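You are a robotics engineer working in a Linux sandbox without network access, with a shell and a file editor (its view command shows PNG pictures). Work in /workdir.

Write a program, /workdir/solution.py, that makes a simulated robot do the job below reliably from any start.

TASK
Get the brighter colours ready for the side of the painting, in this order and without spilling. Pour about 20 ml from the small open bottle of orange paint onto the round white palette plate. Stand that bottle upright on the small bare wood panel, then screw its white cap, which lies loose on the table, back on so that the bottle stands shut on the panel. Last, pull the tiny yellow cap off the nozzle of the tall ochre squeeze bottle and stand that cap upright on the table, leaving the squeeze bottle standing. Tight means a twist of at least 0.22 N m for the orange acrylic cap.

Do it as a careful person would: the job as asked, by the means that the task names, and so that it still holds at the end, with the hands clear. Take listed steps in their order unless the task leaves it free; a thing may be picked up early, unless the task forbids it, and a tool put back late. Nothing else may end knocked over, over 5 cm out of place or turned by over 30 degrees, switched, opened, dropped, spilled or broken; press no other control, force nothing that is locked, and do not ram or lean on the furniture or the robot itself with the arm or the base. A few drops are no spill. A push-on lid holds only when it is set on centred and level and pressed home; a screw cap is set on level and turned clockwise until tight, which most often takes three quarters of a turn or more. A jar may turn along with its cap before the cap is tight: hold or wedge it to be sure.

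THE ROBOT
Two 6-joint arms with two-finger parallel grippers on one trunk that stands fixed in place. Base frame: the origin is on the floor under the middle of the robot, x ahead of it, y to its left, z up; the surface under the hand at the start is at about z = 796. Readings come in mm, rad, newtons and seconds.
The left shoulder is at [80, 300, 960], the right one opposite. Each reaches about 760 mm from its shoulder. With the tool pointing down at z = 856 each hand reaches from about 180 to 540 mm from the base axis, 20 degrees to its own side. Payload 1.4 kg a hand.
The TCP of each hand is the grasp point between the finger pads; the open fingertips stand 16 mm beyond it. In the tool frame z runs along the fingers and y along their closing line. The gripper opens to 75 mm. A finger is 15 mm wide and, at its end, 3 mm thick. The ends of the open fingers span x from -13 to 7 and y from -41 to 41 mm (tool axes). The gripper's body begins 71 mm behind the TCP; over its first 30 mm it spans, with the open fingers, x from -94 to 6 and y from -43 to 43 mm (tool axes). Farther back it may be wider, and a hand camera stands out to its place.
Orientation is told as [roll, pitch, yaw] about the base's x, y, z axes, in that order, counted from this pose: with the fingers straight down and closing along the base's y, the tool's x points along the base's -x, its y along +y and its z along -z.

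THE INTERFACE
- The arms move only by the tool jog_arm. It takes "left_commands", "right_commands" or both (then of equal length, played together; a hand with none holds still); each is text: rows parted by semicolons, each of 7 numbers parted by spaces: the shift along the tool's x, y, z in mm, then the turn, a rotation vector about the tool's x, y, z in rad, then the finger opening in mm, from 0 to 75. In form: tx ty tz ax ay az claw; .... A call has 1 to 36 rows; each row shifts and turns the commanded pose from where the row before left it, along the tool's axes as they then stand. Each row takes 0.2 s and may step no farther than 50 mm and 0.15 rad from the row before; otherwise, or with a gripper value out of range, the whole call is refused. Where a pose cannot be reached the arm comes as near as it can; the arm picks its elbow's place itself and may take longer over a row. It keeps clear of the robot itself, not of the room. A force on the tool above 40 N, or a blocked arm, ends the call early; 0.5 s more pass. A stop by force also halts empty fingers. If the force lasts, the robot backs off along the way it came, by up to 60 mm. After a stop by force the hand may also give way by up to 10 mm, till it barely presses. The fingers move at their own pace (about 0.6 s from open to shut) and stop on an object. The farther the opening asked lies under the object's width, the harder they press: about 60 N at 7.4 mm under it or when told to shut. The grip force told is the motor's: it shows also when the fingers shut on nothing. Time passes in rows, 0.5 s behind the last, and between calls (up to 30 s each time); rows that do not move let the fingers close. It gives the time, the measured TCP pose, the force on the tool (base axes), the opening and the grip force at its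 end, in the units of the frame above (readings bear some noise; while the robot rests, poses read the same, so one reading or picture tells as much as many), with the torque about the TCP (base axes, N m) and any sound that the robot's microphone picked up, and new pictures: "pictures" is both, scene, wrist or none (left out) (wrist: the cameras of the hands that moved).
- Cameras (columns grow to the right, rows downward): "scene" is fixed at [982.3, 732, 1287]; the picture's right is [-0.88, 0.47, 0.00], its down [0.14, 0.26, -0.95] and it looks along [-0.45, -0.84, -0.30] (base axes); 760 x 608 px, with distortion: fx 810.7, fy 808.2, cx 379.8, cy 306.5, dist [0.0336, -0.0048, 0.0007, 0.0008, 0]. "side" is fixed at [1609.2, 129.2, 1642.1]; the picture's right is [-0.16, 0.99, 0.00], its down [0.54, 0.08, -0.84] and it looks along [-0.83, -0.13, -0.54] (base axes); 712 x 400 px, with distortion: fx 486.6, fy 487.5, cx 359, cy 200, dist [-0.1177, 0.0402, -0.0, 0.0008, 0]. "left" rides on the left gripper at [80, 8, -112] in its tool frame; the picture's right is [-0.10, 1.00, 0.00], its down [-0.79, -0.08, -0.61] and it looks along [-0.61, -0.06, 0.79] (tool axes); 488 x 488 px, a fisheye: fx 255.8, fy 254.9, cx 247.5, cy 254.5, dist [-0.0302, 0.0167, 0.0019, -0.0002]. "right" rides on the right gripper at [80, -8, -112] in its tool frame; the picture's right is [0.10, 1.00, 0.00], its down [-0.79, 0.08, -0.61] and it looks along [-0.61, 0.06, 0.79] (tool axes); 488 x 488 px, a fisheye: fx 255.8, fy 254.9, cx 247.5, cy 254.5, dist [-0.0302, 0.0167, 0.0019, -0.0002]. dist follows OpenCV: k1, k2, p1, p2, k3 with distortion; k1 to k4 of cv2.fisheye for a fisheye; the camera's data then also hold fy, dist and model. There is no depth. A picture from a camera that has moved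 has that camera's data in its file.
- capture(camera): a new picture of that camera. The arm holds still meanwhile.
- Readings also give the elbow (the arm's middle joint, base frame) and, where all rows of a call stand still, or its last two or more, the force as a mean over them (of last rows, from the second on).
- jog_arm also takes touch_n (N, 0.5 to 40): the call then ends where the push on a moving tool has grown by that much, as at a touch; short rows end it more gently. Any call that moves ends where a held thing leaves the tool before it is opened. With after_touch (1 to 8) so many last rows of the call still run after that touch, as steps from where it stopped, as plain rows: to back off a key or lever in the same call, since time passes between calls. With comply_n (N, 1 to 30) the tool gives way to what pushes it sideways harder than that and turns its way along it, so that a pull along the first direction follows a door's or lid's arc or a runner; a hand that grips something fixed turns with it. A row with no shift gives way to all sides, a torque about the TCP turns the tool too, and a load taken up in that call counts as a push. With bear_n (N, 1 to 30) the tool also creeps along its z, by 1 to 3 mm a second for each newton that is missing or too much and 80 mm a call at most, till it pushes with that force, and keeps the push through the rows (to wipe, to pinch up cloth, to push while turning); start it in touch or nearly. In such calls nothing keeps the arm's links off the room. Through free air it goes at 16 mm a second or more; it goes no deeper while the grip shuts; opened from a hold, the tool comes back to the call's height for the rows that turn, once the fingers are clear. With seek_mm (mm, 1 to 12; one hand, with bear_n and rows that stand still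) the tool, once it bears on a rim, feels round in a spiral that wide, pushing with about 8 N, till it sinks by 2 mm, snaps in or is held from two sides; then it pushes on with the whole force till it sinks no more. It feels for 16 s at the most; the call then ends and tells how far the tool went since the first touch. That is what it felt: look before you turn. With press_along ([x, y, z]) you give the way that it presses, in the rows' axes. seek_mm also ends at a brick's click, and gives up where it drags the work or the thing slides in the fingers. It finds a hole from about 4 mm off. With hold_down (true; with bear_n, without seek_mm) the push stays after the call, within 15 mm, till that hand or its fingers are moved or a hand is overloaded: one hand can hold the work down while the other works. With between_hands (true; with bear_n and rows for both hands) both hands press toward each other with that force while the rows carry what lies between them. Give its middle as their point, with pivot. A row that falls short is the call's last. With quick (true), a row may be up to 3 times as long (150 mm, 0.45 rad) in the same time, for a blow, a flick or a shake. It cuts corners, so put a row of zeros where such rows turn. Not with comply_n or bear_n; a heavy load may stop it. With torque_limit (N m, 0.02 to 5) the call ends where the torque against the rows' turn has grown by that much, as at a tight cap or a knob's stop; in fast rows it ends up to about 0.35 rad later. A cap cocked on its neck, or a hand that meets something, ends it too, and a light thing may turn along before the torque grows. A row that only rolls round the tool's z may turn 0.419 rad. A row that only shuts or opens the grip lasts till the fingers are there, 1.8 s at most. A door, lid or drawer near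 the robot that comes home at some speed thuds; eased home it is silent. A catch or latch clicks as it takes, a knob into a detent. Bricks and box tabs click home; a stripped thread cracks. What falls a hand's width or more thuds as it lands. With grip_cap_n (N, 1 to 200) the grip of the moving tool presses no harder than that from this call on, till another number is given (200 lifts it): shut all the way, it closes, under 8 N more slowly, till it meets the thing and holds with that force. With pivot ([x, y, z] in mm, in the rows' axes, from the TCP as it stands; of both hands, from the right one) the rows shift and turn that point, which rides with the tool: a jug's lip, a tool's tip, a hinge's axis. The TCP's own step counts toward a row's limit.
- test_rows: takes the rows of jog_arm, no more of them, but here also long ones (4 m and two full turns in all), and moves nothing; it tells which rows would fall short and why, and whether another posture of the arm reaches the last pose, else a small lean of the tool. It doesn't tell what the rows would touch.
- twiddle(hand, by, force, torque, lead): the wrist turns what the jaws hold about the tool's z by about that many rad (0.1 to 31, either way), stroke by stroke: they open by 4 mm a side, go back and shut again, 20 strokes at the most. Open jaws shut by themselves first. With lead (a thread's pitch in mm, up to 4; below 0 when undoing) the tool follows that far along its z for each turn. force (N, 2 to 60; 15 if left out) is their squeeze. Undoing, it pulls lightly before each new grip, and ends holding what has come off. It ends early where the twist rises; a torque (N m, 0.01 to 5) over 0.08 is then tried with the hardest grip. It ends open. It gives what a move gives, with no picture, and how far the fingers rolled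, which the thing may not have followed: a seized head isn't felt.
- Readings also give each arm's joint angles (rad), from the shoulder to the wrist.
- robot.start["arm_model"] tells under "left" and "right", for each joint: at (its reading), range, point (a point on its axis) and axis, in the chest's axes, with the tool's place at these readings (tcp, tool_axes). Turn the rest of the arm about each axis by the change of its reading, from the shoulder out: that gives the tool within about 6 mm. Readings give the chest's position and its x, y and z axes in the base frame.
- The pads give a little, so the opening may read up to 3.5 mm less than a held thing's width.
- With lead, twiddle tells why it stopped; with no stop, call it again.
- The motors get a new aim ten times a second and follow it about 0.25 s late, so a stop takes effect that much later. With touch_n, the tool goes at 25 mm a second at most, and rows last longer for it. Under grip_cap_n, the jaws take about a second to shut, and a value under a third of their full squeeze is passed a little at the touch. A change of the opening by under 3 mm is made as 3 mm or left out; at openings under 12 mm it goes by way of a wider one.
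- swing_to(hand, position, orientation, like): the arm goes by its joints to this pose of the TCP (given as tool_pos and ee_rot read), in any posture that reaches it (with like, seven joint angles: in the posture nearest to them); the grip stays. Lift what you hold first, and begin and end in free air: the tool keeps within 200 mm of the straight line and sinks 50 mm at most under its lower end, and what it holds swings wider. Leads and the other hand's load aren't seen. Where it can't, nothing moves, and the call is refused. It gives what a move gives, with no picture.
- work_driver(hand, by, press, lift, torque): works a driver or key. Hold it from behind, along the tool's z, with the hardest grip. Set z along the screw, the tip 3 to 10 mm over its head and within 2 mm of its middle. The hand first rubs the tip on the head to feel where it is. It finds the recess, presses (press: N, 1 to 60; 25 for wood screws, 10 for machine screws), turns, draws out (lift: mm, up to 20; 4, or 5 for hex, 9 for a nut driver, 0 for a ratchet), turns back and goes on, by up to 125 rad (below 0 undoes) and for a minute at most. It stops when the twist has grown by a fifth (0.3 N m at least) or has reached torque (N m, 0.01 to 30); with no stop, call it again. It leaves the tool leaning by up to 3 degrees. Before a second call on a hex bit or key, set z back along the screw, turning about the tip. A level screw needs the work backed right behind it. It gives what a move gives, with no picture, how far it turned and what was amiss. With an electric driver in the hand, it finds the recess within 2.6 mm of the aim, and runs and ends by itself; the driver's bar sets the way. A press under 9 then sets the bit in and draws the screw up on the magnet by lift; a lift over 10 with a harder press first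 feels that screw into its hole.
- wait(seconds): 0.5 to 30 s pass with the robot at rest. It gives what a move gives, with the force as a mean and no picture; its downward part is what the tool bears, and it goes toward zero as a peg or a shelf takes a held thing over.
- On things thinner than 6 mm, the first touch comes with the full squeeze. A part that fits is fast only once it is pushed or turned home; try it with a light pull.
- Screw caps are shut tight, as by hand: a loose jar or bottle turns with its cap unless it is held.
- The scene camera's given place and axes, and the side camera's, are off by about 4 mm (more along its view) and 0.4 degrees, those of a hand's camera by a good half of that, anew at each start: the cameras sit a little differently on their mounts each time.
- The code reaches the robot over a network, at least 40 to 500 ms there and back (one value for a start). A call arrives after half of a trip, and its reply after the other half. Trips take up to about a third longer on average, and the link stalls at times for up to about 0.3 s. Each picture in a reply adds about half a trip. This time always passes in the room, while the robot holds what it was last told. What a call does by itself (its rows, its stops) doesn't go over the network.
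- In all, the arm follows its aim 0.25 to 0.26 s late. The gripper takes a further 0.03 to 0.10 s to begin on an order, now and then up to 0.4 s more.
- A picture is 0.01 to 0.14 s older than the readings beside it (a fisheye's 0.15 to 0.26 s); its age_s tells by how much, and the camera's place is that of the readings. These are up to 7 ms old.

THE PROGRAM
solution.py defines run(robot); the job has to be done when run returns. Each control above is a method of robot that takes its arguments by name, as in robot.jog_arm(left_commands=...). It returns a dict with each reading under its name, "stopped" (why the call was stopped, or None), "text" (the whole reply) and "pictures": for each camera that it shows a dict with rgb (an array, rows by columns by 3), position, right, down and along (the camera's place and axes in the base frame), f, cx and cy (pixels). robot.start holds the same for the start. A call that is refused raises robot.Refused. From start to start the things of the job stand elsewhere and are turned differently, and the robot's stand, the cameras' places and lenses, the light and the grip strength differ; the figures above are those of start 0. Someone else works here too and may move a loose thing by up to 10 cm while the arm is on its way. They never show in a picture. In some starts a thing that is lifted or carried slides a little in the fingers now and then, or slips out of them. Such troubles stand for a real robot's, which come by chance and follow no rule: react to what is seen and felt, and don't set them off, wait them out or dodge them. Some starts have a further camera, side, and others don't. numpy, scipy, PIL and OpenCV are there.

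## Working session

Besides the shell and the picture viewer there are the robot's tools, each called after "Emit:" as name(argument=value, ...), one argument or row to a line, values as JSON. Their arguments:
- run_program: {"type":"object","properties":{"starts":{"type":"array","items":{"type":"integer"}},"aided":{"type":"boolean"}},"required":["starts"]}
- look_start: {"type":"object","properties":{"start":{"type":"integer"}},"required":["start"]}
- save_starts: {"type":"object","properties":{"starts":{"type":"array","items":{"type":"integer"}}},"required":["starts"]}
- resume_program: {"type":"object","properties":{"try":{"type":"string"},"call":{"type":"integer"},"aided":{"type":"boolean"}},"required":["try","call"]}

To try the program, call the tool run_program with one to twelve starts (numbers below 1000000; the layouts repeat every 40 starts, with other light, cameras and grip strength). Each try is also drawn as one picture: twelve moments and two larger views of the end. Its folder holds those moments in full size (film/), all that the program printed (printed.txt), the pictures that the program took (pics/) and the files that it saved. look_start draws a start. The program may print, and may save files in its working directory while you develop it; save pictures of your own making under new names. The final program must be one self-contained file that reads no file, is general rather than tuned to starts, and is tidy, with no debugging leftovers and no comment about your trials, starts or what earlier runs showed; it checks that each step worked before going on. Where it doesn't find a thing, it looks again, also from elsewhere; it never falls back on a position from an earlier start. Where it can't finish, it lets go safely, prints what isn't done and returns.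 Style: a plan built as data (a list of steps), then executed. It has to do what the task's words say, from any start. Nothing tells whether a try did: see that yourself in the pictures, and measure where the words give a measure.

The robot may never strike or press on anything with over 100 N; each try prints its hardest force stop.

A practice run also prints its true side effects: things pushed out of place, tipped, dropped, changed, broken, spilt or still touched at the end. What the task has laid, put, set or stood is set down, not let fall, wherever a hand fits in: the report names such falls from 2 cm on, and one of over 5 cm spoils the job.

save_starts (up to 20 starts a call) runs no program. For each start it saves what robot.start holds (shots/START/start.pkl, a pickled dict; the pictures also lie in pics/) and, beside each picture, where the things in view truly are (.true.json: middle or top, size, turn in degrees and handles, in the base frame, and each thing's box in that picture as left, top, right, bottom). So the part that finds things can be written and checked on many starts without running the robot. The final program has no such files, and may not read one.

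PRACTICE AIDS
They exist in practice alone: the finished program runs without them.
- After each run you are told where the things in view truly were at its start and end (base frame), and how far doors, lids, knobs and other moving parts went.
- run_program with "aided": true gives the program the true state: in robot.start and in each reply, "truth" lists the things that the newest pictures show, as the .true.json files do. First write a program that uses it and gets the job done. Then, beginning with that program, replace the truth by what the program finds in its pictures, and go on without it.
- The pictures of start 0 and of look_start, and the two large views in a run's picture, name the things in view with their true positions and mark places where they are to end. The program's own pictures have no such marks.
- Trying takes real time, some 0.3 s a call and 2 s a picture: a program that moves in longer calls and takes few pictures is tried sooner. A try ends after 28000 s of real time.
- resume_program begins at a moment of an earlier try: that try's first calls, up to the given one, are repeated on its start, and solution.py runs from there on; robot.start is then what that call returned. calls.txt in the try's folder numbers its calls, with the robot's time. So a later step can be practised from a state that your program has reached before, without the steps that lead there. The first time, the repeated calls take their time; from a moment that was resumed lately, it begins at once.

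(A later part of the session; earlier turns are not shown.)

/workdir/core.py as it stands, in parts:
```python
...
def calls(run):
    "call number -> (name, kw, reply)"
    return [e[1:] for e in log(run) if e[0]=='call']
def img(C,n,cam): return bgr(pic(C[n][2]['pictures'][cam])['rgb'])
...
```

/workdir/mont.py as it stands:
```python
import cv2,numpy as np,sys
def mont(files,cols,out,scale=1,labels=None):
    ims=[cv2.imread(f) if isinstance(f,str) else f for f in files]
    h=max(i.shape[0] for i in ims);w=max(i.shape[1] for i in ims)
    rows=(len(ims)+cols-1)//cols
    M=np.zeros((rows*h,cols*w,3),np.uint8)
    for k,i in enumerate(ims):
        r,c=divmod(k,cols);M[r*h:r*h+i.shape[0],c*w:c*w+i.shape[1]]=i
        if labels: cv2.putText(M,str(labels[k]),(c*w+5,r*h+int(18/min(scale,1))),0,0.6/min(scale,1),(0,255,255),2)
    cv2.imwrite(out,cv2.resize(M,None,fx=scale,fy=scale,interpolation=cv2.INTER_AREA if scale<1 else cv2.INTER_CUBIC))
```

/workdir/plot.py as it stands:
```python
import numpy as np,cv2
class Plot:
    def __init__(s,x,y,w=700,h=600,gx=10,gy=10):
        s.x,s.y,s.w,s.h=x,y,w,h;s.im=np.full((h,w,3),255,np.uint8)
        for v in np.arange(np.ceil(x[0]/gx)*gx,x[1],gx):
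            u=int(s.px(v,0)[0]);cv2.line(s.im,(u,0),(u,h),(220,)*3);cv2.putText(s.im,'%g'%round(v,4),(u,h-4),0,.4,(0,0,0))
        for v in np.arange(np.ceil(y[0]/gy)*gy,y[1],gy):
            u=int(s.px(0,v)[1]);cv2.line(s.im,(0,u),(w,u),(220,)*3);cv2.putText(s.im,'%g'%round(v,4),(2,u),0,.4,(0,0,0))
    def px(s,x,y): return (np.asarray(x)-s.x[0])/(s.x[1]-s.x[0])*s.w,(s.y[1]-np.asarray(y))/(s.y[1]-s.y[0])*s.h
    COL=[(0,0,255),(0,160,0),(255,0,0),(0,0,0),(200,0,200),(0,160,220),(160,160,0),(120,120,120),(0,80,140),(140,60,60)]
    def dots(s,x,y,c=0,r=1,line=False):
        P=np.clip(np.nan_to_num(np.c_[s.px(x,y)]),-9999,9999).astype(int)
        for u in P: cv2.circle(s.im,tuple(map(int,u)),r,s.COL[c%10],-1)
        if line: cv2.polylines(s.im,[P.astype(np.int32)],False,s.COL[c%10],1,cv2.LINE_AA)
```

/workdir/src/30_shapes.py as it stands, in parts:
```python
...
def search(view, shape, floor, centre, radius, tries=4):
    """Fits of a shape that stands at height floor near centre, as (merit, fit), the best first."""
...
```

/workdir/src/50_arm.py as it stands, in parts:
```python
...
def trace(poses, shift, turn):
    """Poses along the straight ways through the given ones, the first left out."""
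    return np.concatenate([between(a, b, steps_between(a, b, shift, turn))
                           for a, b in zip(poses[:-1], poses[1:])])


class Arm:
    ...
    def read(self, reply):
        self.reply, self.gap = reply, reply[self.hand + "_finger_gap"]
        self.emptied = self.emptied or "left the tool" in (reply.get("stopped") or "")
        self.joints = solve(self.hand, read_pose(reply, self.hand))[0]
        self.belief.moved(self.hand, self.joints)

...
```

View /workdir/runs/032_start417/film.png

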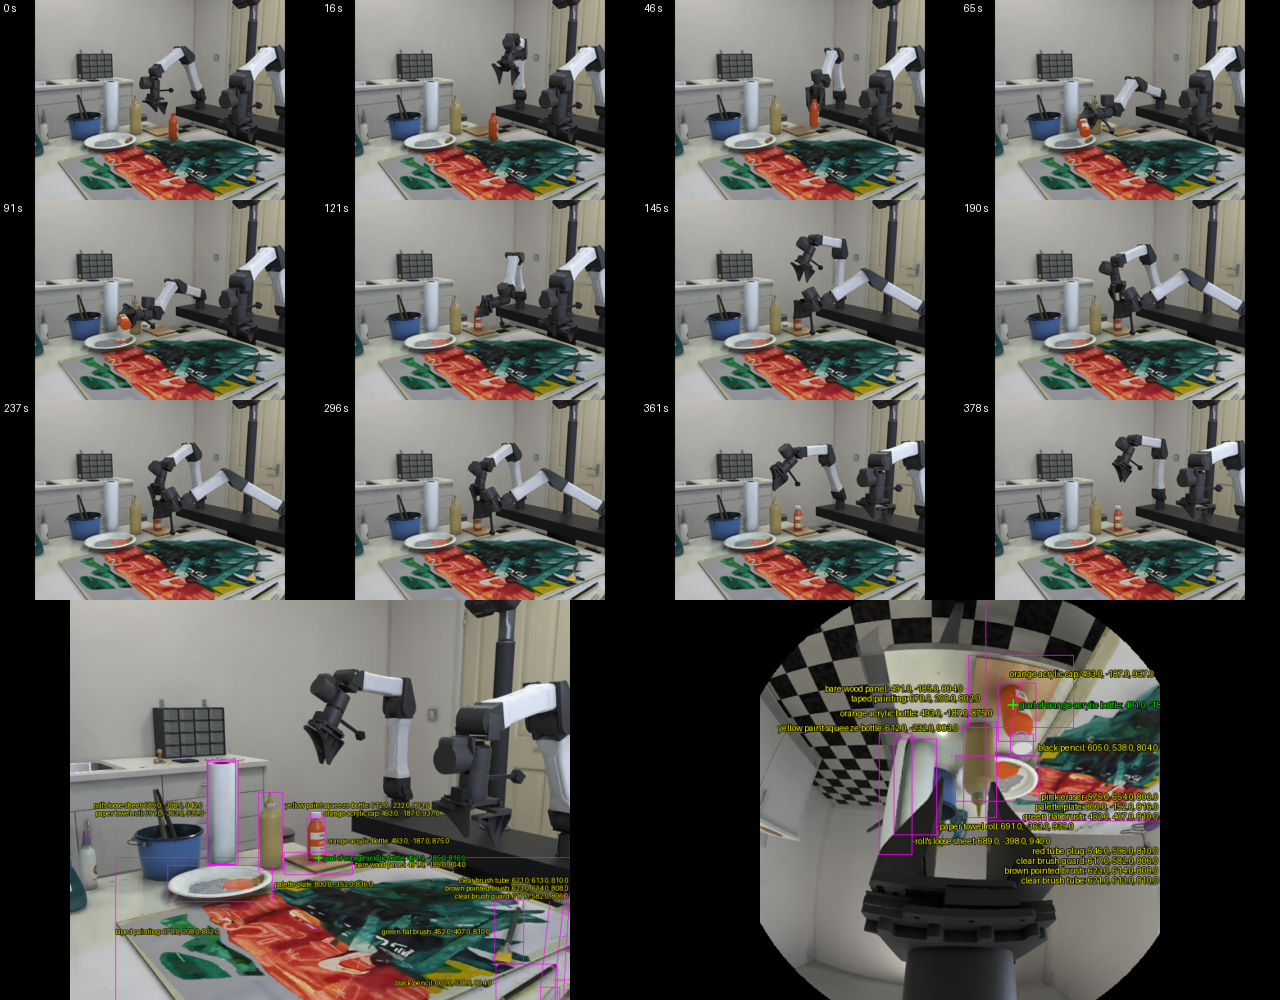

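```bash
cd /workdir && cat src/80_caps.py src/90_run.py
```

```text
# ---------------------------------------------------------------- the two caps

# How a cap is taken from above: the tool's dips (the best first), the fingers' opening and force,
# the point of the tool that comes to lie on the cap's axis, and how far over its rim.
Pinch = namedtuple("Pinch", "dips opening force point rise")
PINCHES = {"cap": Pinch((50,), 46, 30, (0, 0, 10), 11.7),
           "tip": Pinch((46, 39, 32, 25), 32, 15, (3, 0, 11.3), 7.65)}
TABLE_DIP = 44                      # with less, the hand's camera would touch the table
SEAT_DEPTH = 9.0                    # how far the white cap sinks over the neck before it is turned
SEAT_TRIES = (0, -1.5, 1.5, -3, 3, 0, -4.5, 4.5, -2, 2)   # mm along the camera's view, where it errs most
HANDS_APART = 120                   # degrees between the hands' headings; with less they touch
SCREW_DIPS, SCREW_FORCE, SCREW_OPENING = (50, 60), 50, 42
SNUG_TWIST, TIGHT_TWIST = 0.35, 0.55    # N m
GIVE = 16                           # degrees by which the two arms yield to that twist, at most
TIP_PULL = 3.0                      # newtons


def pinched(name, foot, heading, dip):
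    """The tool pose at which the fingers lie round a cap that stands on foot."""
    pinch, axes = PINCHES[name], aim(heading, dip)
    return pose(foot + pinch.rise * UP - axes @ pinch.point, axes)


def from_above(tool):
    """Tool poses that lead from above to a given one."""
    back = -unit(tool[:3, 2] * [1, 1, 0])
    return [shifted(tool, 65 * UP + 35 * back), shifted(tool, 24 * UP + 8 * back), tool]


def panel_costs(job, ways, opening):
    """For each way: a cost that grows as a fingertip ends nearer to the panel."""
    tips = [(5, side * (opening / 2 + 2), 12) for side in (1, -1)]
    beyond = [np.abs(carry(inverse(job.belief.place("panel")) @ way[-1], tips)) - PANEL.corners[0] for way in ways]
    return 70 * ramp(np.linalg.norm(np.maximum(beyond, 0), axis=-1).min(1), 14, 0)


def pinch_cap(job, name, host, rim):
    """Close the right hand on a cap whose rim() goes with the place of the thing named host."""
    arm, pinch, shape = job.right, PINCHES[name], THINGS[name].shape
    trials = [(heading, dip) for heading in range(-80, 101, 5) for dip in pinch.dips]
    costs = np.array([0.4 * (pinch.dips[0] - dip) for _, dip in trials])
    for _ in range(4):
        job.find(host)
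        ways = [from_above(pinched(name, rim(), *trial)) for trial in trials]
        index = job.best(arm, ways, costs + panel_costs(job, ways, pinch.opening), f"reach the {name}",
                         opening=pinch.opening, ignore=("table", host))
        arm.opening = pinch.opening
        job.travel(arm, ways[index][0])
        if job.approach(arm, host, lambda: from_above(pinched(name, rim(), *trials[index])), 1.4):
            arm.grip(0, pinch.force)
            if job.holds(name) and abs(arm.tool[2, 3] - pinched(name, rim(), *trials[index])[2, 3]) < 2.3:
                job.belief.put(name, pose(rim() + UP * shape.height / 2), spread(1.5, 1), "right")
                return
            arm.grip(pinch.opening)
            arm.go(*from_above(arm.goal)[1::-1], pace=12)
            costs += [20 * (abs(heading - trials[index][0]) < 15) for heading, _ in trials]
    raise Failed(f"the fingers did not close on the {name}")


def mouth(job):
    return carry(job.belief.place("bottle"), UP * BOTTLE.height / 2)


def take_cap(job):
    if job.belief.holder["cap"]:
        return
    if np.linalg.norm(job.belief.at("cap") - mouth(job)) < 35:
        job.belief.loosen("cap", spread(6, 3))
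        if job.sight.track(job.look("right"), "cap"):
            return
    pinch_cap(job, "cap", "cap", lambda: foot_of(job, "cap"))
    if job.free_spot is None:
        job.free_spot = job.belief.at("cap") * [1, 1, 0] + TABLE_Z * UP
    job.right.go(shifted(job.right.goal, 30 * UP), pace=8)
    job.check_hold("cap")


def free_headings(job):
    """The right hand's headings, falling, at which it stays clear of the left hand on the bottle."""
    return range(120, min(int(heading_of(job.left.tool)) + HANDS_APART, 70), -5)


def seat_cap(job):
    """Lower the cap over the neck; if it lands on the lip, try a little farther back or ahead."""
    if not job.belief.holder["cap"]:
        return

    def over_mouth(height, heading, ahead=0):
        return stood(job, "cap", mouth(job) + height * UP + ahead * level(heading), heading)

    def sunk():
        return mouth(job)[2] - foot_of(job, "cap")[2] > 0.6 * SEAT_DEPTH

    arm, headings = job.right, free_headings(job)
    ways = [[over_mouth(height, heading) for height in (30, -SEAT_DEPTH)] for heading in headings]
    heading = headings[job.best(arm, ways, -0.15 * np.array(headings), "set the cap on",
                                enough=20, ignore=("table", "bottle", "left"))]
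    for _ in range(4):
        bottle = mouth(job)
        job.travel(arm, over_mouth(30, heading), pace=15)
        if not job.sight.notice(job.check_hold("cap"), "bottle"):
            job.make_way()
            job.find("bottle")
        elif np.linalg.norm(mouth(job) - bottle) < 12:
            break
    else:
        raise Failed("the bottle was not under the cap")
    for height in (15, 6):
        arm.go(over_mouth(height, heading), pace=10)
        job.sight.track(job.check_hold("cap"), "bottle")
    for ahead in SEAT_TRIES:
        arm.go(over_mouth(8, heading), over_mouth(5, heading, ahead), pace=5)
        arm.settle(over_mouth(5, heading, ahead), 1)
        arm.go(over_mouth(-SEAT_DEPTH - 4, heading, ahead), pace=4)
        job.check_hold("cap")
        if sunk():
            return
    arm.go(over_mouth(30, heading), pace=10)
    raise Failed("the cap did not sink over the neck")


def choose_stroke(job):
    """The tool's dip, and the first and last heading of a wide clockwise stroke that has room."""
    headings, strokes = free_headings(job), {}
    for dip in SCREW_DIPS:
        ways = np.array([from_above(pinched("cap", mouth(job) - SEAT_DEPTH * UP, heading, dip))[1:]
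                         for heading in headings])
        merits = job.merits(job.right, ways, enough=20, opening=SCREW_OPENING,
                            ignore=("table", "bottle", "cap", "left"))
        for first in range(len(headings)):
            for last in range(first + 5, min(first + 15, len(headings))):
                width = 22 * np.log(last - first)
                strokes[dip, headings[first], headings[last]] = merits[first:last + 1].min() + width
    return max(strokes, key=strokes.get)


def screw_cap(job):
    """Turn the cap by strokes of the whole arm round its axis, and at the end by small steps.

    It is tight once it stands the twist from a new grip without turning along.
    """
    arm, belief = job.right, job.belief
    dip, first, last = choose_stroke(job)
    snug, idle = False, []

    def round_cap(headings, push=0):
        return [pinched("cap", foot_of(job, "cap") - push * UP, heading, dip) for heading in headings]

    def twist():
        return arm.reply["right_wrist_torque"][2] - np.median(idle[:3] or [0])

    job.release(arm, "cap", foot_of(job, "cap")[2], SCREW_OPENING)
    arm.go(*round_cap([heading_of(arm.tool)]), pace=10)
    problem = "the cap did not get tight"
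    for _ in range(int(900 / (first - last))):
        arm.go(*round_cap(np.linspace(heading_of(arm.tool), first, 10)))
        job.sight.track(job.look("right"), "cap")
        arm.settle(round_cap([first])[0], 2.5)
        arm.grip(0, SCREW_FORCE)
        if not job.holds("cap"):
            problem = "the fingers missed the cap"
            break
        if snug:
            for heading in range(first - 2, last - 1, -2):
                arm.go(*round_cap([heading], 3))
                if twist() > TIGHT_TWIST:
                    break
            snug = twist() > SNUG_TWIST
            if twist() > TIGHT_TWIST and first - heading <= GIVE:
                print(f"The white cap is tight: it stood a twist of {twist():.2f} N m.")
                problem = None
                break
        else:
            arm.go(*round_cap([first - 2], 6))
            stopped = arm.follow(round_cap(range(first - 4, last - 1, -2), 6), torque_limit=SNUG_TWIST)
            snug = stopped or twist() > SNUG_TWIST
            idle += [] if snug else [arm.reply["right_wrist_torque"][2]]
        arm.grip(SCREW_OPENING)
        belief.loosen("cap", spread(1, 0.2))
    arm.grip(SCREW_OPENING)
    arm.go(*from_above(arm.goal)[1::-1], pace=12)
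    if problem:
        raise Failed(problem)


def let_go_of_bottle(job):
    arm = job.left
    arm.grip(OPEN)
    arm.go(*from_behind(arm.tool)[1::-1], pace=12)
    job.travel(arm, job.left_home)
    check_on_panel(job)


def pull_tip(job):
    arm = job.right
    for _ in range(3):
        pinch_cap(job, "tip", "squeeze",
                  lambda: carry(job.belief.place("squeeze"), UP * (SQUEEZE.height / 2 - TIP.height)))
        grasp = arm.goal
        arm.go(shifted(grasp, 8 * UP), pace=1.5, load=TIP_PULL)
        arm.go(shifted(grasp, 30 * UP), pace=3, load=0)
        if job.holds("tip"):
            view = job.look("right")
            fits = [fit_outline(view, SQUEEZE, shifted(job.belief.seen(view, "squeeze"), rise * UP), spread(4, 2))
                    for rise in (0, arm.tool[2, 3] - grasp[2, 3])]
            standing, lifted = (fit.share if fit else 0 for fit in fits)
            if standing >= lifted:
                job.check_hold("tip")
                return
            arm.go(grasp, pace=3)
        job.release(arm, "tip", TABLE_Z + SQUEEZE.height - TIP.height, PINCHES["tip"].opening)
        arm.go(*from_above(grasp)[1::-1], pace=12)
    raise Failed("the yellow cap did not come off")


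def stand_cap(job, name):
    """Stand a cap that the right hand holds on the table, near where the white cap lay."""
    arm, belief, shape, opening = job.right, job.belief, THINGS[name].shape, PINCHES[name].opening
    if not belief.holder[name]:
        raise Failed(f"the {name} is no longer in the hand")
    dip = max(np.degrees(np.arcsin(-belief.in_hand(name)[2, 2])), TABLE_DIP)

    def over_spot(height, spot, heading):
        axes = aim(heading, dip)
        place = pose(axes=axes) @ belief.in_hand(name)
        return pose(spot + height * UP - place[:3, 3] - (shape.hull(place)[:, 2].min() - place[2, 3]) * UP, axes)

    spots = [job.free_spot] + [job.free_spot + 20 * level(heading) for heading in range(0, 360, 60)]
    trials = [(spot, heading) for spot in spots for heading in range(-80, 101, 10)]
    ways = [from_above(over_spot(0, *trial)) for trial in trials]
    costs = panel_costs(job, ways, opening) + [0.5 * np.linalg.norm(spot - job.free_spot) for spot, _ in trials]
    trial = trials[job.best(arm, ways, costs, f"stand the {name} on the table", opening=opening, ignore=("table",))]
    job.travel(arm, over_spot(50, *trial), pace=15)
    for height in (50, 12):
        arm.go(over_spot(height, *trial), pace=10)
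        job.check_hold(name)
    arm.settle(over_spot(8, *trial), 2)
    for depth in (3, 7, 11, 15):
        arm.go(over_spot(-depth, *trial), pace=3)
        ahead = arm.tool[2, 3] - arm.goal[2, 3]
        if ahead > 4:
            break
    arm.go(shifted(arm.goal, (ahead - 1.5) * UP), pace=3)
    job.release(arm, name, TABLE_Z, opening)
    for _ in range(3):
        arm.go(shifted(arm.goal, 25 * UP), pace=8)
        fit = fit_outline(job.look("right"), shape, belief.place(name), spread(2, 2), 6)
        if fit and fit.share >= 0.7:
            return
    raise Failed(f"the {name} is not seen standing upright")


def withdraw(job):
    job.right.go(shifted(job.right.goal, 50 * UP), pace=15)
    job.make_way()


# ---------------------------------------------------------------- the plan

# back: how many steps to go back after a failure; steps that are done already pass at once.
Step = namedtuple("Step", "title action arguments back")
PLAN = [
    Step("take a first look", glance, {}, 0),
    Step("find the things", survey, {}, 0),
    Step("take the orange bottle", take_bottle, {}, 0),
    Step("pour 20 ml on the plate", pour, {"millilitres": 20}, 1),
    Step("stand the bottle on the panel", stand_bottle, {}, 2),
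    Step("hold the bottle with the left hand", hold_bottle, {}, 0),
    Step("take the white cap", take_cap, {}, 0),
    Step("set the white cap on the neck", seat_cap, {}, 1),
    Step("screw the white cap tight", screw_cap, {}, 2),
    Step("let go of the bottle", let_go_of_bottle, {}, 0),
    Step("pull the yellow cap off", pull_tip, {}, 0),
    Step("stand the yellow cap on the table", stand_cap, {"name": "tip"}, 0),
    Step("take the hands away", withdraw, {}, 0),
]
SETBACKS = 5


def recover(job):
    """After a setback: open the right hand if it has lost its load, and draw it back."""
    arm, belief = job.right, job.belief
    for name in job.carried():
        if not job.holds(name):
            arm.load = 0
            job.release(arm, name, THINGS[name].floor, OPEN if name == "bottle" else PINCHES[name].opening)
            belief.loosen(name, spread([6, 6, 1], 0))
            back = -level(heading_of(arm.goal))
            arm.go(shifted(arm.goal, 70 * back + 10 * UP if name == "bottle" else 20 * back + 40 * UP), pace=12)


def put_down(job):
    """Give up safely: set down what is carried and take both hands away."""
    for name in job.carried():
        if name == "bottle":
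            stand_bottle(job)
        else:
            stand_cap(job, name)
    if job.left.opening < OPEN:
        let_go_of_bottle(job)
    withdraw(job)


def attempt(job, title, action, arguments):
    """Do one step; tell whether it worked."""
    try:
        action(job, **arguments)
    except (Failed, job.robot.Refused) as error:
        print(f"Could not {title}: {error}.")
        return False
    return True


def run(robot):
    job, index, setbacks = Job(robot), 0, 0
    while index < len(PLAN):
        step = PLAN[index]
        if attempt(job, step.title, step.action, step.arguments):
            index += 1
            continue
        setbacks += 1
        attempt(job, "draw back", recover, {})
        if setbacks > SETBACKS:
            attempt(job, "let go safely", put_down, {})
            print("Not done:", "; ".join(later.title for later in PLAN[index:]) + ".")
            return
        index -= step.back
    print("All done.")
```

```bash
cd /workdir && awk '/^== stand the yellow/,0' runs/032_start417/trace.txt | grep -v "room share\|right right" | cut -c1-220 | head -30; tail -12 runs/032_start417/calls.txt | cut -c1-260; cat runs/032_start417/printed.txt
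```

```text
== stand the yellow cap on the table call 213
   fuse #214 scene bottle share 0.76 n 100 [-2.7 -3.4 -1.6 -0.4 -0.2 -0. ] 
   fuse #214 scene squeeze share 0.88 n 128 [ -7.7 -12.3  -5.1  -1.7   1.1   0. ] 
   route [[577.0, -264.0, 1052.0], [509.0, -315.0, 868.0]]
 #215 r t 367.9 tcp [ 540.9 -292.2  948.9] cmd-q [ 0.  0. -0.  0.  0.  0.] gap 0.0 F [0.5, 0.6, 0.5] M [0.0, -0.01, -0.01]  stopped in row 24 (right hand): the held thing left the tool; the commanded pose is now the meas
FAILED the right arm was stopped: stopped in row 24 (right hand): the held thing left the tool; the commanded pose is now the measured one
-- err  | 7s l[ 0.8  0.5  0.   0.7  0.5 -2.2] r[ 0.2 -0.6  0.3 -2.2  0.1 -1.2]
 #216 r t 369.9 tcp [ 540.9 -292.2  949. ] cmd-q [ 0.  -0.1  0.1 -0.1 -0.   0. ] gap 32.1 F [-1.7, -0.3, -1.3] M [0.06, -0.05, -0.03] {'grip_cap_n': 20} 
   put tip [ 543.  -288.6  805.4] {}
 #217 r t 371.6 tcp [ 530.4 -308.8  985.9] cmd-q [-0.2 -1.1  0.1 -0.1  0.4 -0.3] gap 32.1 F [0.1, 0.4, -1.7] M [-0.07, 0.0, -0.05]   off [-0.8  0.1  3.   0.1 -0.5  0. ]
== stand the yellow cap on the table call 217
FAILED the tip is no longer in the hand
-- err  | 0s l[ 0.8  0.5  0.   0.7  0.5 -2.2] r[ 0.2 -0.6  0.3 -2.2  0.1 -1.2]
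== stand the yellow cap on the table call 217
FAILED the tip is no longer in the hand
-- err  | 0s l[ 0.8  0.5  0.   0.7  0.5 -2.2] r[ 0.2 -0.6  0.3 -2.2  0.1 -1.2]
== stand the yellow cap on the table call 217
FAILED the tip is no longer in the hand
-- err  | 0s l[ 0.8  0.5  0.   0.7  0.5 -2.2] r[ 0.2 -0.6  0.3 -2.2  0.1 -1.2]
== stand the yellow cap on the table call 217
FAILED the tip is no longer in the hand
-- err  | 0s l[ 0.8  0.5  0.   0.7  0.5 -2.2] r[ 0.2 -0.6  0.3 -2.2  0.1 -1.2]
 #218 r t 373.4 tcp [ 530.1 -309.  1039.6] cmd-q [-0.2  0.3  0.2 -0.   0.4 -0.3] gap 32.1 F [-6.3, 1.9, -2.0] M [-0.04, 0.0, -0.02]   off [-0.5  0.3 -0.8  0.1 -0.   0.1]
   fuse #219 scene bottle share 0.76 n 99 [-2.5 -3.2 -1.4 -0.1 -0.4 -0. ] 
   fuse #219 scene squeeze share 0.90 n 131 [-5.6 -8.5 -3.5 -2.1  1.2  0. ] 
   route [[400.0, -270.0, 1080.0]]
 #220 r t 377.1 tcp [ 401.1 -270.2 1078.9] cmd-q [ 0.2 -0.5 -0.5  0.6 -0.2  0.1] gap 32.1 F [0.2, -0.7, -1.9] M [0.01, -0.03, 0.02]   off [-1.1  0.2  1.1  0.  -0.   0.2]
210 357.5 s jog_arm
211 360.1 s jog_arm
212 360.3 s capture
213 360.8 s capture
214 361.3 s capture
215 367.9 s jog_arm
216 369.9 s jog_arm
217 371.6 s jog_arm
218 373.4 s jog_arm
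219 373.6 s capture
220 377.1 s jog_arm
221 377.3 s capture
  (call 20) Could not take the orange bottle: the right arm was stopped: stopped in row 7 (right hand): the held thing left the tool; the commanded pose is now the measured one.
About 21 ml of paint lie on the plate.
The white cap is tight: it stood a twist of 0.66 N m.
  (call 215) Could not stand the yellow cap on the table: the right arm was stopped: stopped in row 24 (right hand): the held thing left the tool; the commanded pose is now the measured one.
  (call 217) Could not stand the yellow cap on the table: the tip is no longer in the hand.
  (call 217) Could not stand the yellow cap on the table: the tip is no longer in the hand.
  (call 217) Could not stand the yellow cap on the table: the tip is no longer in the hand.
  (call 217) Could not stand the yellow cap on the table: the tip is no longer in the hand.
Not done: stand the yellow cap on the table; take the hands away.
```

```bash
cd /workdir && cat src/50_arm.py src/60_job.py
```

```text
# ---------------------------------------------------------------- moving an arm

FRICTION = np.radians([0.18, 0.09, 0.07, 0.17, 0.2, 0.25])   # how far a joint trails its command,
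FRICTION_GAIN = np.radians([0, 0.95, 1, 1.6, 0, 0]) / 1e3    # and how much more for each mm of lever
FRICTION_ONSET = 0.003                                       # rad of way in which that builds up
STIFFNESS = np.array([80, 80, 50, 10, 10, 10]) * 1e3         # N mm for each rad
BIAS_RANGE = 60.0                                            # mm of way for which a correction holds
BIAS_LIMIT = spread(7, 1.7)                                  # an error beyond that is a touch
LAG_LIMIT = spread(12, 2.3)                                  # beyond that, the command has been lost track of
LOAD_POINT = pose([30, 0, 8])
ROW_SHIFT, ROW_TURN, CALL_ROWS = 45.0, 0.14, 36


def steps_between(a, b, shift, turn):
    change = difference(b, a)
    return max(1, int(np.ceil(max(np.linalg.norm(change[:3]) / shift, np.linalg.norm(change[3:]) / turn))))


def trace(poses, shift, turn):
    """Poses along the straight ways through the given ones, the first left out."""
    return np.concatenate([between(a, b, steps_between(a, b, shift, turn))
                           for a, b in zip(poses[:-1], poses[1:])])


class Arm:
    """One soft arm: brings its TCP to true poses by making up for friction, load and offsets."""

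    def __init__(self, robot, hand, belief):
        self.robot, self.hand, self.belief = robot, hand, belief
        self.opening, self.load, self.emptied = OPEN, 0.0, False
        self.read(robot.start)
        self.rest_here()

    def read(self, reply):
        self.reply, self.gap = reply, reply[self.hand + "_finger_gap"]
        self.emptied = self.emptied or "left the tool" in (reply.get("stopped") or "")
        self.joints = solve(self.hand, read_pose(reply, self.hand))[0]
        self.belief.moved(self.hand, self.joints)

    def rest_here(self):
        """Take the present pose for the commanded one, as the robot does after a stop."""
        self.goal, self.aimed, self.load = self.tool, self.joints, 0 if self.emptied else self.load
        self.drag, self.bias = np.zeros(6), np.zeros(6)
        self.infer_command()

    def infer_command(self):
        """Work out from the readings which pose the robot is commanding."""
        self.command = forward(self.hand, self.joints + self.lead(self.joints, self.load))

    @property
    def tool(self):
        return self.belief.tool(self.hand)

    @property
    def lag(self):
        """By how much the readings fall short of those aimed at."""
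        return difference(forward(self.hand, self.aimed), forward(self.hand, self.joints))

    def lead(self, joints, load):
        """By how much the joints' commands must lead them, against friction and a load."""
        heights = (forward(self.hand, joints + 1e-4 * np.eye(7, 6)) @ LOAD_POINT)[:, 2, 3]
        levers = (heights[:6] - heights[6]) / 1e-4
        return (FRICTION + FRICTION_GAIN * np.abs(levers)) * self.drag + load * levers / STIFFNESS

    def send(self, commands, rest=1, **options):
        """Command these poses, then rest for some rows; return why the arm stopped, or None."""
        commands = trace([self.command, *commands], ROW_SHIFT, ROW_TURN)
        commands = list(commands) + [commands[-1]] * rest
        for first in range(0, len(commands), CALL_ROWS):
            rows = []
            for command in commands[first:first + CALL_ROWS]:
                step = difference(inverse(self.command) @ command, pose())
                rows.append(" ".join(f"{value:.5f}" for value in [*step, self.opening]))
                self.command = command
            self.read(self.robot.jog_arm(**{self.hand + "_commands": "; ".join(rows)}, **options))
            if self.reply["stopped"]:
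                self.rest_here()
                return self.reply["stopped"]
        if "out of reach" in self.reply["text"]:       # the robot has given up part of the command
            self.infer_command()
        return None

    def follow(self, tools, load=None, **options):
        """Go through true poses, one a row, while the load in newtons changes to a new one."""
        load, commands = self.load if load is None else load, []
        for tool, weight in zip(tools, np.linspace(self.load, load, len(tools) + 1)[1:]):
            self.bias *= np.exp(-np.linalg.norm(difference(tool, self.goal)[:3]) / BIAS_RANGE)
            joints = self.belief.readings_for(self.hand, nudge(tool, self.bias))[0]
            self.drag = np.clip(self.drag + (joints - self.aimed) / FRICTION_ONSET, -1, 1)
            self.goal, self.aimed = tool, joints
            joints = np.clip(joints + self.lead(joints, weight), JOINT_LOW + 0.04, JOINT_HIGH - 0.02)
            commands.append(forward(self.hand, joints))
        self.load = load
        return self.send(commands if len(commands) > 2 else between(self.command, commands[-1], 3), **options)

    def go(self, *goals, pace=25.0, **options):
        """Go straight to each goal in turn, by pace mm a row."""
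        stopped = self.follow(trace([self.goal, *goals], pace, pace / 250), **options)
        if stopped:
            raise Failed(f"the {self.hand} arm was stopped: {stopped}")

    def off(self, goal):
        """How far the TCP is from a goal, in mm, with each degree of turn counted as one."""
        change = difference(goal, self.tool)
        return max(np.linalg.norm(change[:3]), np.degrees(np.linalg.norm(change[3:])))

    def settle(self, goal, within=1.2, tries=4):
        """Work off the rest of the error, in free air."""
        for _ in range(tries):
            if self.off(goal) > within:
                self.bias = np.clip(0.3 * self.bias + 0.7 * self.lag, -BIAS_LIMIT, BIAS_LIMIT)
                self.go(goal, pace=10)

    def grip(self, opening, force=200):
        """Move the fingers. The arm's lead is eased meanwhile, or their jolt would let it slide on."""
        self.opening = opening
        self.send(between(forward(self.hand, self.joints), self.command, 3)[:1], rest=4, grip_cap_n=force)
        for _ in range(3):
            if opening == 0 and self.gap > 1.5 and self.reply[self.hand + "_grip_force"] < force / 3:
                self.send([self.command], rest=2)       # they are still on their way
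        self.emptied = False


# ---------------------------------------------------------------- keeping clear

CLEARANCE = 30.0


class Space:
    """Measures the room round an arm and finds ways through it."""

    def __init__(self, belief, arms):
        self.belief, self.arms = belief, arms
        self.random = np.random.default_rng(0)

    def spheres(self, hand, tools, joints, opening):
        """Spheres round an arm, its hand and what that carries."""
        belief, own = self.belief, [hand_spheres(opening)]
        for name in belief.base:
            if belief.holder[name] == hand:
                shape = THINGS[name].shape
                reach = max(shape.height / 2 - 0.8 * shape.radius, 0)
                centres = carry(belief.in_hand(name), np.linspace(-reach, reach, 5)[:, None] * UP)
                own.append(np.column_stack([centres, np.full(5, shape.radius)]))
        own = np.vstack(own)
        centres = tools[..., None, :3, 3] + own[:, :3] @ np.swapaxes(tools[..., :3, :3], -1, -2)
        own = np.concatenate([centres, 0 * centres[..., :1] + own[:, 3:]], -1)
        return np.concatenate([arm_spheres(hand, joints), own], -2)

    def room(self, hand, tools, opening=None, ignore=(), wary=1):
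        """At each tool pose: the least clearance, and the rad left to the nearest joint limit.

        Things count as wider by wary times the doubt about their places.
        """
        belief = self.belief
        joints, margin = belief.readings_for(hand, tools)
        spheres = self.spheres(hand, tools, joints + belief.part(hand + " joints"),
                               opening or self.arms[hand].gap)
        centres, radii = spheres[..., :3], spheres[..., 3]
        gaps = np.full(radii.shape, 200.0) if "table" in ignore else centres[..., 2] - PANEL_Z
        for name in belief.base:
            if name not in ignore and not belief.holder[name]:
                away = np.linalg.norm(centres[..., :2] - belief.at(name)[:2], axis=-1)
                for radius, top in THINGS[name].bulk:
                    out = away - radius - wary * min(belief.doubt(name), 20)
                    up = centres[..., 2] - TABLE_Z - top
                    gaps = np.minimum(gaps, np.where((out > 0) & (up > 0), np.hypot(out, up), np.maximum(out, up)))
        for other, arm in self.arms.items():
            if other != hand and other not in ignore:
                for *centre, radius in self.spheres(other, arm.tool, solve(other, arm.tool)[0], arm.gap):
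                    gaps = np.minimum(gaps, np.linalg.norm(centres - centre, axis=-1) - radius)
        gaps[..., 3:] = np.minimum(gaps[..., 3:], np.maximum(centres[..., 3:, 0] - 130, centres[..., 3:, 2] - 1050))
        return (gaps - radii).min(-1), margin

    def waypoints(self, hand, ends, count):
        """Random free poses near the way between two. They differ from that way in heading, not in lean."""
        random, way = self.random, np.concatenate([ends.repeat(3, 0), between(*ends, 10)])
        points = way[random.integers(0, len(way), 8 * count)]
        points[:, :3, 3] += random.normal([-20, 0, 60], [80, 70, 60], (8 * count, 3)) * random.uniform(
            0.3, 1.3, (8 * count, 1))
        points[:, :3, :3] = rot(random.normal(0, 0.3, (8 * count, 1)) * UP) @ points[:, :3, :3]
        room, margin = self.room(hand, points)
        return points[(room > CLEARANCE) & (margin > 0.1)][:count]

    def route(self, hand, goal):
        """Poses to go through to a goal: the cheapest path in a net of random waypoints."""
        ends = np.array([self.arms[hand].tool, goal])
        room, margin = self.room(hand, ends)
        at_ends, least_margin = np.minimum(room, CLEARANCE) - 3, min(margin.min() - 0.02, 0.06)

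        def lack(ways):
            """For each straight way, by how much its clearance falls short of what it has to have."""
            tools = np.array([between(a, b, 16) for a, b in ways])
            gone = np.linalg.norm(tools[:, :, None, :3, 3] - ends[:, :3, 3], axis=-1)
            needed = np.minimum((at_ends + 0.2 * np.maximum(gone - 15, 0)).min(-1), CLEARANCE)
            room, margin = self.room(hand, tools)
            return np.maximum(needed - room, 400 * (least_margin - margin)).max(1).clip(0)

        for count, tolerance in ((0, 0), (60, 3), (200, 10), (400, 20)):
            points = np.concatenate([ends, self.waypoints(hand, ends, count)]) if count else ends
            lengths = np.linalg.norm(points[:, None, :3, 3] - points[:, :3, 3], axis=-1)
            linked = lengths <= np.sort(lengths)[:, min(count, 12), None]
            linked[:2] = True
            pairs = np.argwhere(np.triu(linked | linked.T, 1))
            lacks, costs = np.zeros_like(lengths), np.zeros_like(lengths)
            lacks[tuple(pairs.T)] = lack(points[pairs])
            costs[tuple(pairs.T)] = (60 + lengths + 20 * lacks + 2 * lacks ** 2)[tuple(pairs.T)]
            onward, path = dijkstra(costs, directed=False, indices=1, return_predecessors=True)[1], [0]
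            while path[-1] != 1:
                path.append(onward[path[-1]])
            if (lacks + lacks.T)[path[:-1], path[1:]].max() <= tolerance:
                return points[path[1:]]
        raise Failed(f"no clear way for the {hand} arm")


# ---------------------------------------------------------------- the robot at work

# Poses from which the right hand's camera overlooks the table: position, heading, dip.
LOOKOUTS = [((400, -270, 1080), 0, 60), ((420, -130, 1060), -25, 50), ((440, -340, 1060), 15, 72),
            ((470, -170, 1080), -50, 55), ((380, -100, 1080), 20, 60), ((520, -180, 1100), -20, 45),
            ((350, -200, 1100), -30, 70)]


class Job:
    """The robot, what it knows, and the moves and looks that all steps share."""

    def __init__(self, robot):
        self.robot, self.belief = robot, Belief()
        self.sight = Sight(self.belief)
        self.arms = {hand: Arm(robot, hand, self.belief) for hand in HANDS}
        self.left, self.right = self.arms["left"], self.arms["right"]
        self.space = Space(self.belief, self.arms)
        self.fixed = [name for name in ("scene", "side") if name in robot.start["pictures"]]
        self.left_home = shifted(self.left.tool, 80 * UP)
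        self.poured, self.free_spot = 0.0, None

    def look(self, camera):
        picture = self.robot.capture(camera=camera)["pictures"][camera]
        return self.sight.open_view(camera, picture, self.arms[camera].gap if camera in HANDS else None)

    def carried(self):
        return [name for name, holder in self.belief.holder.items() if holder]

    def standing(self, *names):
        return [name for name in names if not self.belief.holder.get(name)]

    def travel(self, arm, goal, pace=25.0):
        """Go to a goal round all things, after a look whether the bottles stand where they did."""
        view = self.look("scene")
        for name in self.standing("bottle", "squeeze"):
            self.sight.notice(view, name)
        arm.go(*self.space.route(arm.hand, goal), pace=pace)
        if (np.abs(arm.lag) > LAG_LIMIT).any():
            arm.infer_command()
            arm.go(goal, pace=10)

    def lookouts(self):
        """Go to each free lookout in turn, or else to the freest, and give the view from there."""
        tools = np.array([pose(position, aim(heading, dip)) for position, heading, dip in LOOKOUTS])
        for index, tool in enumerate(tools):
            room, margin = self.space.room("right", tools)
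            room[margin < 0.1] = -np.inf
            if room[index] >= min(35, room.max()):
                self.travel(self.right, tool)
                yield self.look("right")

    def make_way(self):
        next(self.lookouts(), None)

    def is_there(self, name, position, view):
        """Whether a view, or else a fixed camera, shows a thing at about this position."""
        seen = self.sight.notice(view, name) or any(self.sight.notice(self.look(camera), name)
                                                    for camera in self.fixed)
        return seen and np.linalg.norm(self.belief.at(name) - position) < 15

    def find(self, name, hand="right"):
        """Make sure where a thing is: near its last place, from here or the lookouts, else anywhere."""
        for camera in dict.fromkeys([hand, "right", *self.fixed]):
            if name in self.sight.sure and self.sight.notice(self.look(camera), name):
                return
        for count in (3, len(LOOKOUTS)):
            for view in islice(self.lookouts(), count):
                if self.sight.notice(view, name):
                    return
            self.sight.forget(name)
        raise Failed(f"the {name} was not found")

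    def merits(self, arm, ways, enough=40, **rules):
        """For ways (lists of tool poses): their room up to enough, much less if tight, more for a bent elbow."""
        joints, margin = self.belief.readings_for(arm.hand, ways)
        margin, elbow = margin.min(1), joints[..., 2].min(1)
        room, reached = margin * 400 - 100, margin > 0
        if reached.any():
            room[reached] = np.minimum(self.space.room(arm.hand, ways[reached], **rules)[0].min(1),
                                       400 * (margin[reached] - 0.03))
        ease = 10 * np.minimum(margin, 0.4) + 30 * np.minimum(elbow, 1.1)
        return np.minimum(room, enough) + 0.05 * np.minimum(room, 100) + 3 * np.minimum(room - 8, 0) + ease

    def best(self, arm, ways, costs, purpose, enough=40, **rules):
        """The index of the way with most merit after its cost; if room is short, doubts are set aside."""
        for wary, least in ((1, -10), (-1, -20)):
            index = np.argmax(self.merits(arm, np.array(ways), enough, wary=wary, **rules) - costs)
            room, margin = self.space.room(arm.hand, np.array(ways[index]), wary=wary, **rules)
            if room.min() > least and margin.min() > 0:
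                return index
        raise Failed(f"there is no room to {purpose}")

    def approach(self, arm, name, way, within):
        """Go along the three poses that way() gives for a thing, with a look at each.

        If the thing is gone from its place, back out and return False.
        """
        passed = []
        for stage, (tolerance, leeway) in enumerate(((12, 40), (5, 20), (within, 10))):
            if stage:
                arm.go(way()[stage], pace=12)
            for _ in range(4):
                before = self.belief.at(name)
                there = self.sight.notice(self.look(arm.hand), name)
                if not there or np.linalg.norm(self.belief.at(name) - before) > leeway:
                    if passed:
                        arm.go(*passed[::-1], pace=12)
                    return False
                if arm.off(way()[stage]) < tolerance:
                    break
                arm.settle(way()[stage], 0.8 * tolerance)
            passed.append(arm.tool)
        return True

    def holds(self, name):
        return not self.right.emptied and abs(self.right.gap + 1 - 2 * THINGS[name].shape.radius) < 3.5

    def check_hold(self, name):
        """See how a carried thing now sits in the right hand; give the view."""
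        if not self.holds(name):
            raise Failed(f"the {name} slipped out of the fingers")
        view = self.look("right")
        for sigma in (spread(0.5, 0.5), spread([4, 0.5, 4], [1, 5, 1]), spread([8, 0.5, 8], [2, 12, 2])):
            self.belief.loosen(name, sigma)
            if self.sight.track(view, name):
                break
        return view

    def release(self, arm, name, floor, opening):
        """Open the fingers round a thing that stands at height floor."""
        arm.grip(opening, 20)
        middle = self.belief.at(name) * [1, 1, 0] + (floor + THINGS[name].shape.height / 2) * UP
        self.belief.put(name, pose(middle), spread([4, 4, 1.5], 0.3))


def study(job, view):
    for name in WORKPIECES:
        if view.name == "right" or name != "cap":      # the white cap is too small for the fixed cameras
            job.sight.notice(view, name)
    job.sight.take_bearings(view)


def glance(job):
    """Learn from the first pictures where the things roughly are, and raise the right hand over them."""
    views = {camera: job.sight.open_view(camera, job.robot.start["pictures"][camera], OPEN)
             for camera in [*job.fixed, *HANDS]}
    for camera in [*job.fixed, "right"]:
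        study(job, views[camera])
    job.right.go(shifted(job.right.tool, 90 * UP - 20 * level(0)))


def survey(job):
    """Find all things from the lookouts, and calibrate the right arm on the way."""
    for count, view in enumerate(job.lookouts(), 1):
        study(job, view)
        if count == 3:
            job.sight.take_bearings(job.look("scene"))      # the arm may have hidden things at first
        if count >= 3 and job.sight.sure >= {*WORKPIECES, *OBSTACLES}:
            break
    missing = set(WORKPIECES) - job.sight.sure
    if missing:
        raise Failed("not found: " + ", ".join(sorted(missing)))
```

```bash
cd /workdir && cat t76.py; ls runs/032_start417/pics | tail -12; for r in runs/03[12]_start*; do echo -n "$r "; awk '/^== pull/,/^== take the hands/' $r/trace.txt | grep "fuse.*right tip" | head -2 | sed 's/.*share//' | tr '\n' ' '; echo; done
```

```text
from core import *
C=calls('031_start415')
ims=[]
for n in (192,203,218,222,223,226):
    if 'right' not in C[n][2].get('pictures',{}): continue
    im=img(C,n,'right')[150:290,180:320];im=cv2.resize(im,None,fx=3,fy=3,interpolation=cv2.INTER_CUBIC)
    cv2.putText(im,str(n),(5,20),0,.7,(0,255,0),2);ims.append(im)
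ims+=[0*ims[0]]*(6-len(ims))
cv2.imwrite('v/a.png',np.vstack([np.hstack(ims[i:i+3]) for i in (0,3)]))
239_right.json
239_right.png
244_right.json
244_right.png
245_right.json
245_right.png
246_scene.json
246_scene.png
251_scene.json
251_scene.png
253_right.json
253_right.png
runs/031_start381  0.95 n 30 [ 5.2 -2.6 -1.2 -0.9 -2.1 -0. ]   0.97 n 33 [ 1.8 -0.1 -2.9  1.8 -6.2  0. ]  
runs/031_start388  0.79 n 25 [11.5 -1.1 -3.3  1.1  3.8 -0. ]  
runs/031_start401  0.66 n 19 [ 0.9 -1.8  1.  -2.3  0.4 -0. ]   0.69 n 20 [-0.9  3.6 -2.5  2.5 -0.9 -0. ]  
runs/031_start402  0.94 n 32 [11.  -2.5 -4.2 -0.1  4.1 -0. ]   0.92 n 29 [ 5.1  8.2 -2.8 -5.2  2.2 -0. ]  
runs/031_start406  0.68 n 20 [ 5.2 -0.7 -0.5 -0.6  3.7 -0. ]  
runs/031_start407  0.73 n 23 [10.2 -4.  -2.2  0.3  3.5  0. ]   0.67 n 21 [ 4.5  7.  -1.9 -3.4  2.8 -0. ]  
runs/031_start410  0.81 n 24 [ 5.8 -1.9 -0.8  0.8  2.   0. ]   0.81 n 24 [ 2.5  3.5 -0.4  0.5  0.5 -0.1]  
runs/031_start411  0.86 n 25 [ 3.8 -2.3  1.2 -1.8 -2.  -0. ]   0.79 n 23 [ -6.5 -16.4   2.4 -10.1  -8.5   0.8]  
runs/031_start413  0.86 n 27 [12.3 -3.  -3.5  0.5  3.1  0. ]   0.86 n 27 [ 2.7 -0.1  0.1 -3.1 -5.8 -0.1]  
runs/031_start415  0.81 n 24 [ 9.1  3.3 -0.7 -0.5 -0.9  0. ]   0.92 n 27 [ 4.7 -1.7 -3.1 -0.7 -0.3  0.1]  
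runs/031_start421  0.83 n 26 [13.6 -2.9 -4.1  1.2  3.5  0. ]   0.83 n 26 [ 2.4 -0.3  0.  -0.3 -4.1 -0.1]  
runs/031_start428  0.79 n 25 [ 5.9 -1.3 -1.9 -0.7 -2.7  0. ]   0.67 n 21 [ 3.8  0.2 -1.  -0.9 -2.   0. ]  
runs/032_start400  0.79 n 25 [ 7.7  4.9 -1.8  1.6 -0.8 -0. ]   0.79 n 25 [ 4.5 11.8 -4.4 -4.6  2.5  0. ]  
runs/032_start403  0.70 n 22 [ 4.7  0.1 -1.  -0.8 -0.8  0. ]   0.92 n 29 [ 4.  -0.4 -3.5 -1.1 -4.1 -0. ]  
runs/032_start404  0.83 n 26 [11.6 -0.6 -2.7 -4.9  3.6  0. ]   0.89 n 28 [ 3.3 11.5 -3.2 -3.9 -0.2  0. ]  
runs/032_start405  0.79 n 23 [  6.9  -1.3  -0.6 -12.   19.1   0.1] REJECTED  0.95 n 28 [ 5.6  7.3 -3.7  4.4 -7.6  0. ]  
runs/032_start408  0.95 n 28 [ 2.9 -1.6  0.  -1.2 -1.6  0. ]   0.75 n 22 [ 0.   2.1 -0.6 -0.3 -1.4  0.3]  
runs/032_start409  0.92 n 27 [ 4.1 -2.6  0.3 -0.4 -1.4 -0. ]   0.92 n 27 [ 1.3  4.7 -2.   1.6 -1.3  0. ]  
runs/032_start412  0.95 n 28 [ 6.5  1.3 -1.5 -1.  -0.1  0. ]   0.95 n 28 [ 3.1  5.5 -2.  -1.9 -0.5  0.2]  
runs/032_start414  0.87 n 26 [ 5.1 -4.9  1.4  1.5  2.   0. ]   0.80 n 24 [ 1.7  5.7 -1.9 -1.4 -0.3  0.3]  
runs/032_start416  0.78 n 23 [ 4.7  0.1  0.3 -1.4  0.8 -0. ]   0.85 n 25 [ 2.8  2.6 -1.  -1.9 -0.1  0.2]  
runs/032_start417  0.95 n 28 [ 8.7  2.5 -1.6 -2.1 -1.2  0. ]  
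runs/032_start418  0.89 n 28 [ 5.9  1.4 -2.2 -0.1 -2.5  0. ]   0.89 n 28 [ 4.4  0.2 -0.8 -0.  -2.9 -0. ]  
runs/032_start453  0.79 n 25 [13.2 -2.1 -4.6  1.1  3.7 -0. ]   0.86 n 27 [ 4.6 -0.8 -0.8  0.  -3.5 -0. ]  
```

```bash
cd /workdir && cat > t77.py <<'E'
from core import *
import sys,re
ims=[]
for run in sys.argv[1:]:
    C=calls(run)
    tr=open(f'runs/{run}/trace.txt').read()
    n0=int(re.search(r'== stand the yellow cap on the table call (\d+)',tr).group(1))
    ns=[n for n in range(n0-8,n0+8) if n<len(C) and 'right' in C[n][2].get('pictures',{})]
    print(run,n0,ns,[round(C[n][2].get('right_finger_gap',-1),1) for n in ns])
    row=[]
    for n in ([k for k in ns if k<=n0][-3:]+[k for k in ns if k>n0][:1]):
        im=img(C,n,'right')[160:280,190:310];im=cv2.resize(im,None,fx=2.6,fy=2.6,interpolation=cv2.INTER_CUBIC)
        cv2.putText(im,run[-3:]+' '+str(n),(5,20),0,.7,(0,255,0),2);row.append(im)
    row+=[0*row[0]]*(4-len(row))
    ims.append(np.hstack(row))
cv2.imwrite('v/a.png',np.vstack(ims))
E
python3 t77.py 032_start417 032_start418 032_start416; for r in runs/03[12]_start*; do echo -n "$r "; awk '/^== pull/,/^== take the hands/' $r/trace.txt | grep -o "gap [0-9.]*" | tr '\n' ' ' | sed 's/gap //g' | sed 's/.*32\.[0-9] \([0-9]\.\)/\1/' | cut -c1-80; echo; done | grep .
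```

```text
032_start417 213 [208, 212, 213] [-1, -1, -1]
032_start418 186 [179, 181, 185, 186, 190, 192] [-1, -1, -1, -1, -1, -1]
032_start416 184 [177, 179, 183, 184, 188, 190] [-1, -1, -1, -1, -1, -1]
runs/031_start381 9.0 9.0 9.0 8.7 8.7 8.7 8.7 8.7 8.7 31.6 31.6 
runs/031_start388 9.0 9.0 9.0 9.0 9.0 9.0 9.0 9.0 9.0 9.0 32.0 32.0 
runs/031_start401 8.8 8.8 8.8 9.0 9.0 9.0 9.0 9.0 9.0 9.0 32.0 32.0 
runs/031_start402 31.6 31.6 31.6 31.6 31.6 31.6 31.6 8.7 8.7 8.7 8.7 8.7 8.7 8.7 8.7 8.7 8.7 31.6 
runs/031_start406 32.4 32.4 32.4 32.4 32.4 11.4 31.9 31.9 31.9 31.9 31.9 31.9 31.9 10.9 8.8 8.8 8.
runs/031_start407 31.6 31.6 31.6 31.6 31.6 31.6 31.6 31.6 31.6 10.8 8.4 8.4 8.4 8.4 8.4 8.4 8.4 8.
runs/031_start410 31.6 31.6 31.6 31.6 31.6 31.6 8.8 8.8 8.8 8.8 8.8 8.8 8.8 8.8 8.8 8.8 31.8 31.8 
runs/031_start411 8.8 8.8 8.8 8.8 8.8 8.8 8.8 8.8 8.8 32.0 32.0 
runs/031_start413 9.0 8.5 8.5 8.5 8.5 8.5 8.5 8.5 8.5 8.5 8.5 32.4 32.4 
runs/031_start415 32.4 32.4 32.4 32.4 32.4 32.4 11.3 31.6 31.6 31.6 31.6 31.6 9.0 31.6 31.6 31.6 3
runs/031_start421 32.5 32.5 32.5 32.5 11.5 31.9 31.9 31.9 31.9 31.9 10.8 8.7 8.7 8.7 8.7 8.7 8.7 8
runs/031_start428 32.5 32.5 32.5 32.5 11.5 31.8 31.8 31.8 31.8 31.8 8.8 8.8 8.8 8.8 8.8 8.8 8.8 8.
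runs/032_start400 31.6 31.6 31.6 11.9 8.4 8.4 8.4 8.4 8.4 8.4 8.4 8.4 8.4 8.4 32.3 32.3 
runs/032_start403 31.6 31.6 31.6 9.0 8.4 8.4 8.6 8.6 8.6 8.6 8.6 8.6 8.6 31.6 31.6 
runs/032_start404 31.8 31.8 31.8 31.8 31.8 31.8 31.8 31.8 31.8 31.8 31.8 31.8 10.9 8.5 8.5 8.5 8.5
runs/032_start405 31.6 31.6 31.6 10.6 8.7 31.6 31.6 31.6 31.6 31.6 31.6 31.6 31.6 31.6 31.6 31.6 3
runs/032_start408 32.5 32.5 32.5 12.8 8.5 8.5 8.5 8.5 8.5 8.5 8.5 8.5 8.5 32.5 32.5 
runs/032_start409 9.0 9.0 9.0 9.0 9.0 9.0 9.0 9.0 9.0 9.0 31.8 31.8 
runs/032_start412 31.5 31.5 31.5 31.5 31.5 31.5 31.5 8.6 8.6 8.6 8.6 8.6 8.6 8.6 8.6 8.6 8.6 8.6 3
runs/032_start414 9.0 8.6 8.6 8.6 8.6 8.6 8.6 8.6 8.6 8.6 31.6 31.6 
runs/032_start416 31.6 31.6 31.6 8.7 8.6 8.6 8.6 8.6 8.6 8.6 8.6 8.6 8.6 31.6 31.6 
runs/032_start417 9.0 9.0 9.0 0.0 32.1 32.1 32.1 32.1 
runs/032_start418 31.7 31.7 31.7 31.7 31.7 31.7 31.7 31.7 8.6 8.6 8.6 8.6 8.6 8.6 8.6 8.6 8.6 8.6 
runs/032_start453 32.4 32.4 32.4 11.5 8.6 8.6 8.6 8.6 8.6 9.0 9.0 9.0 9.0 9.0 32.0 32.0 
```

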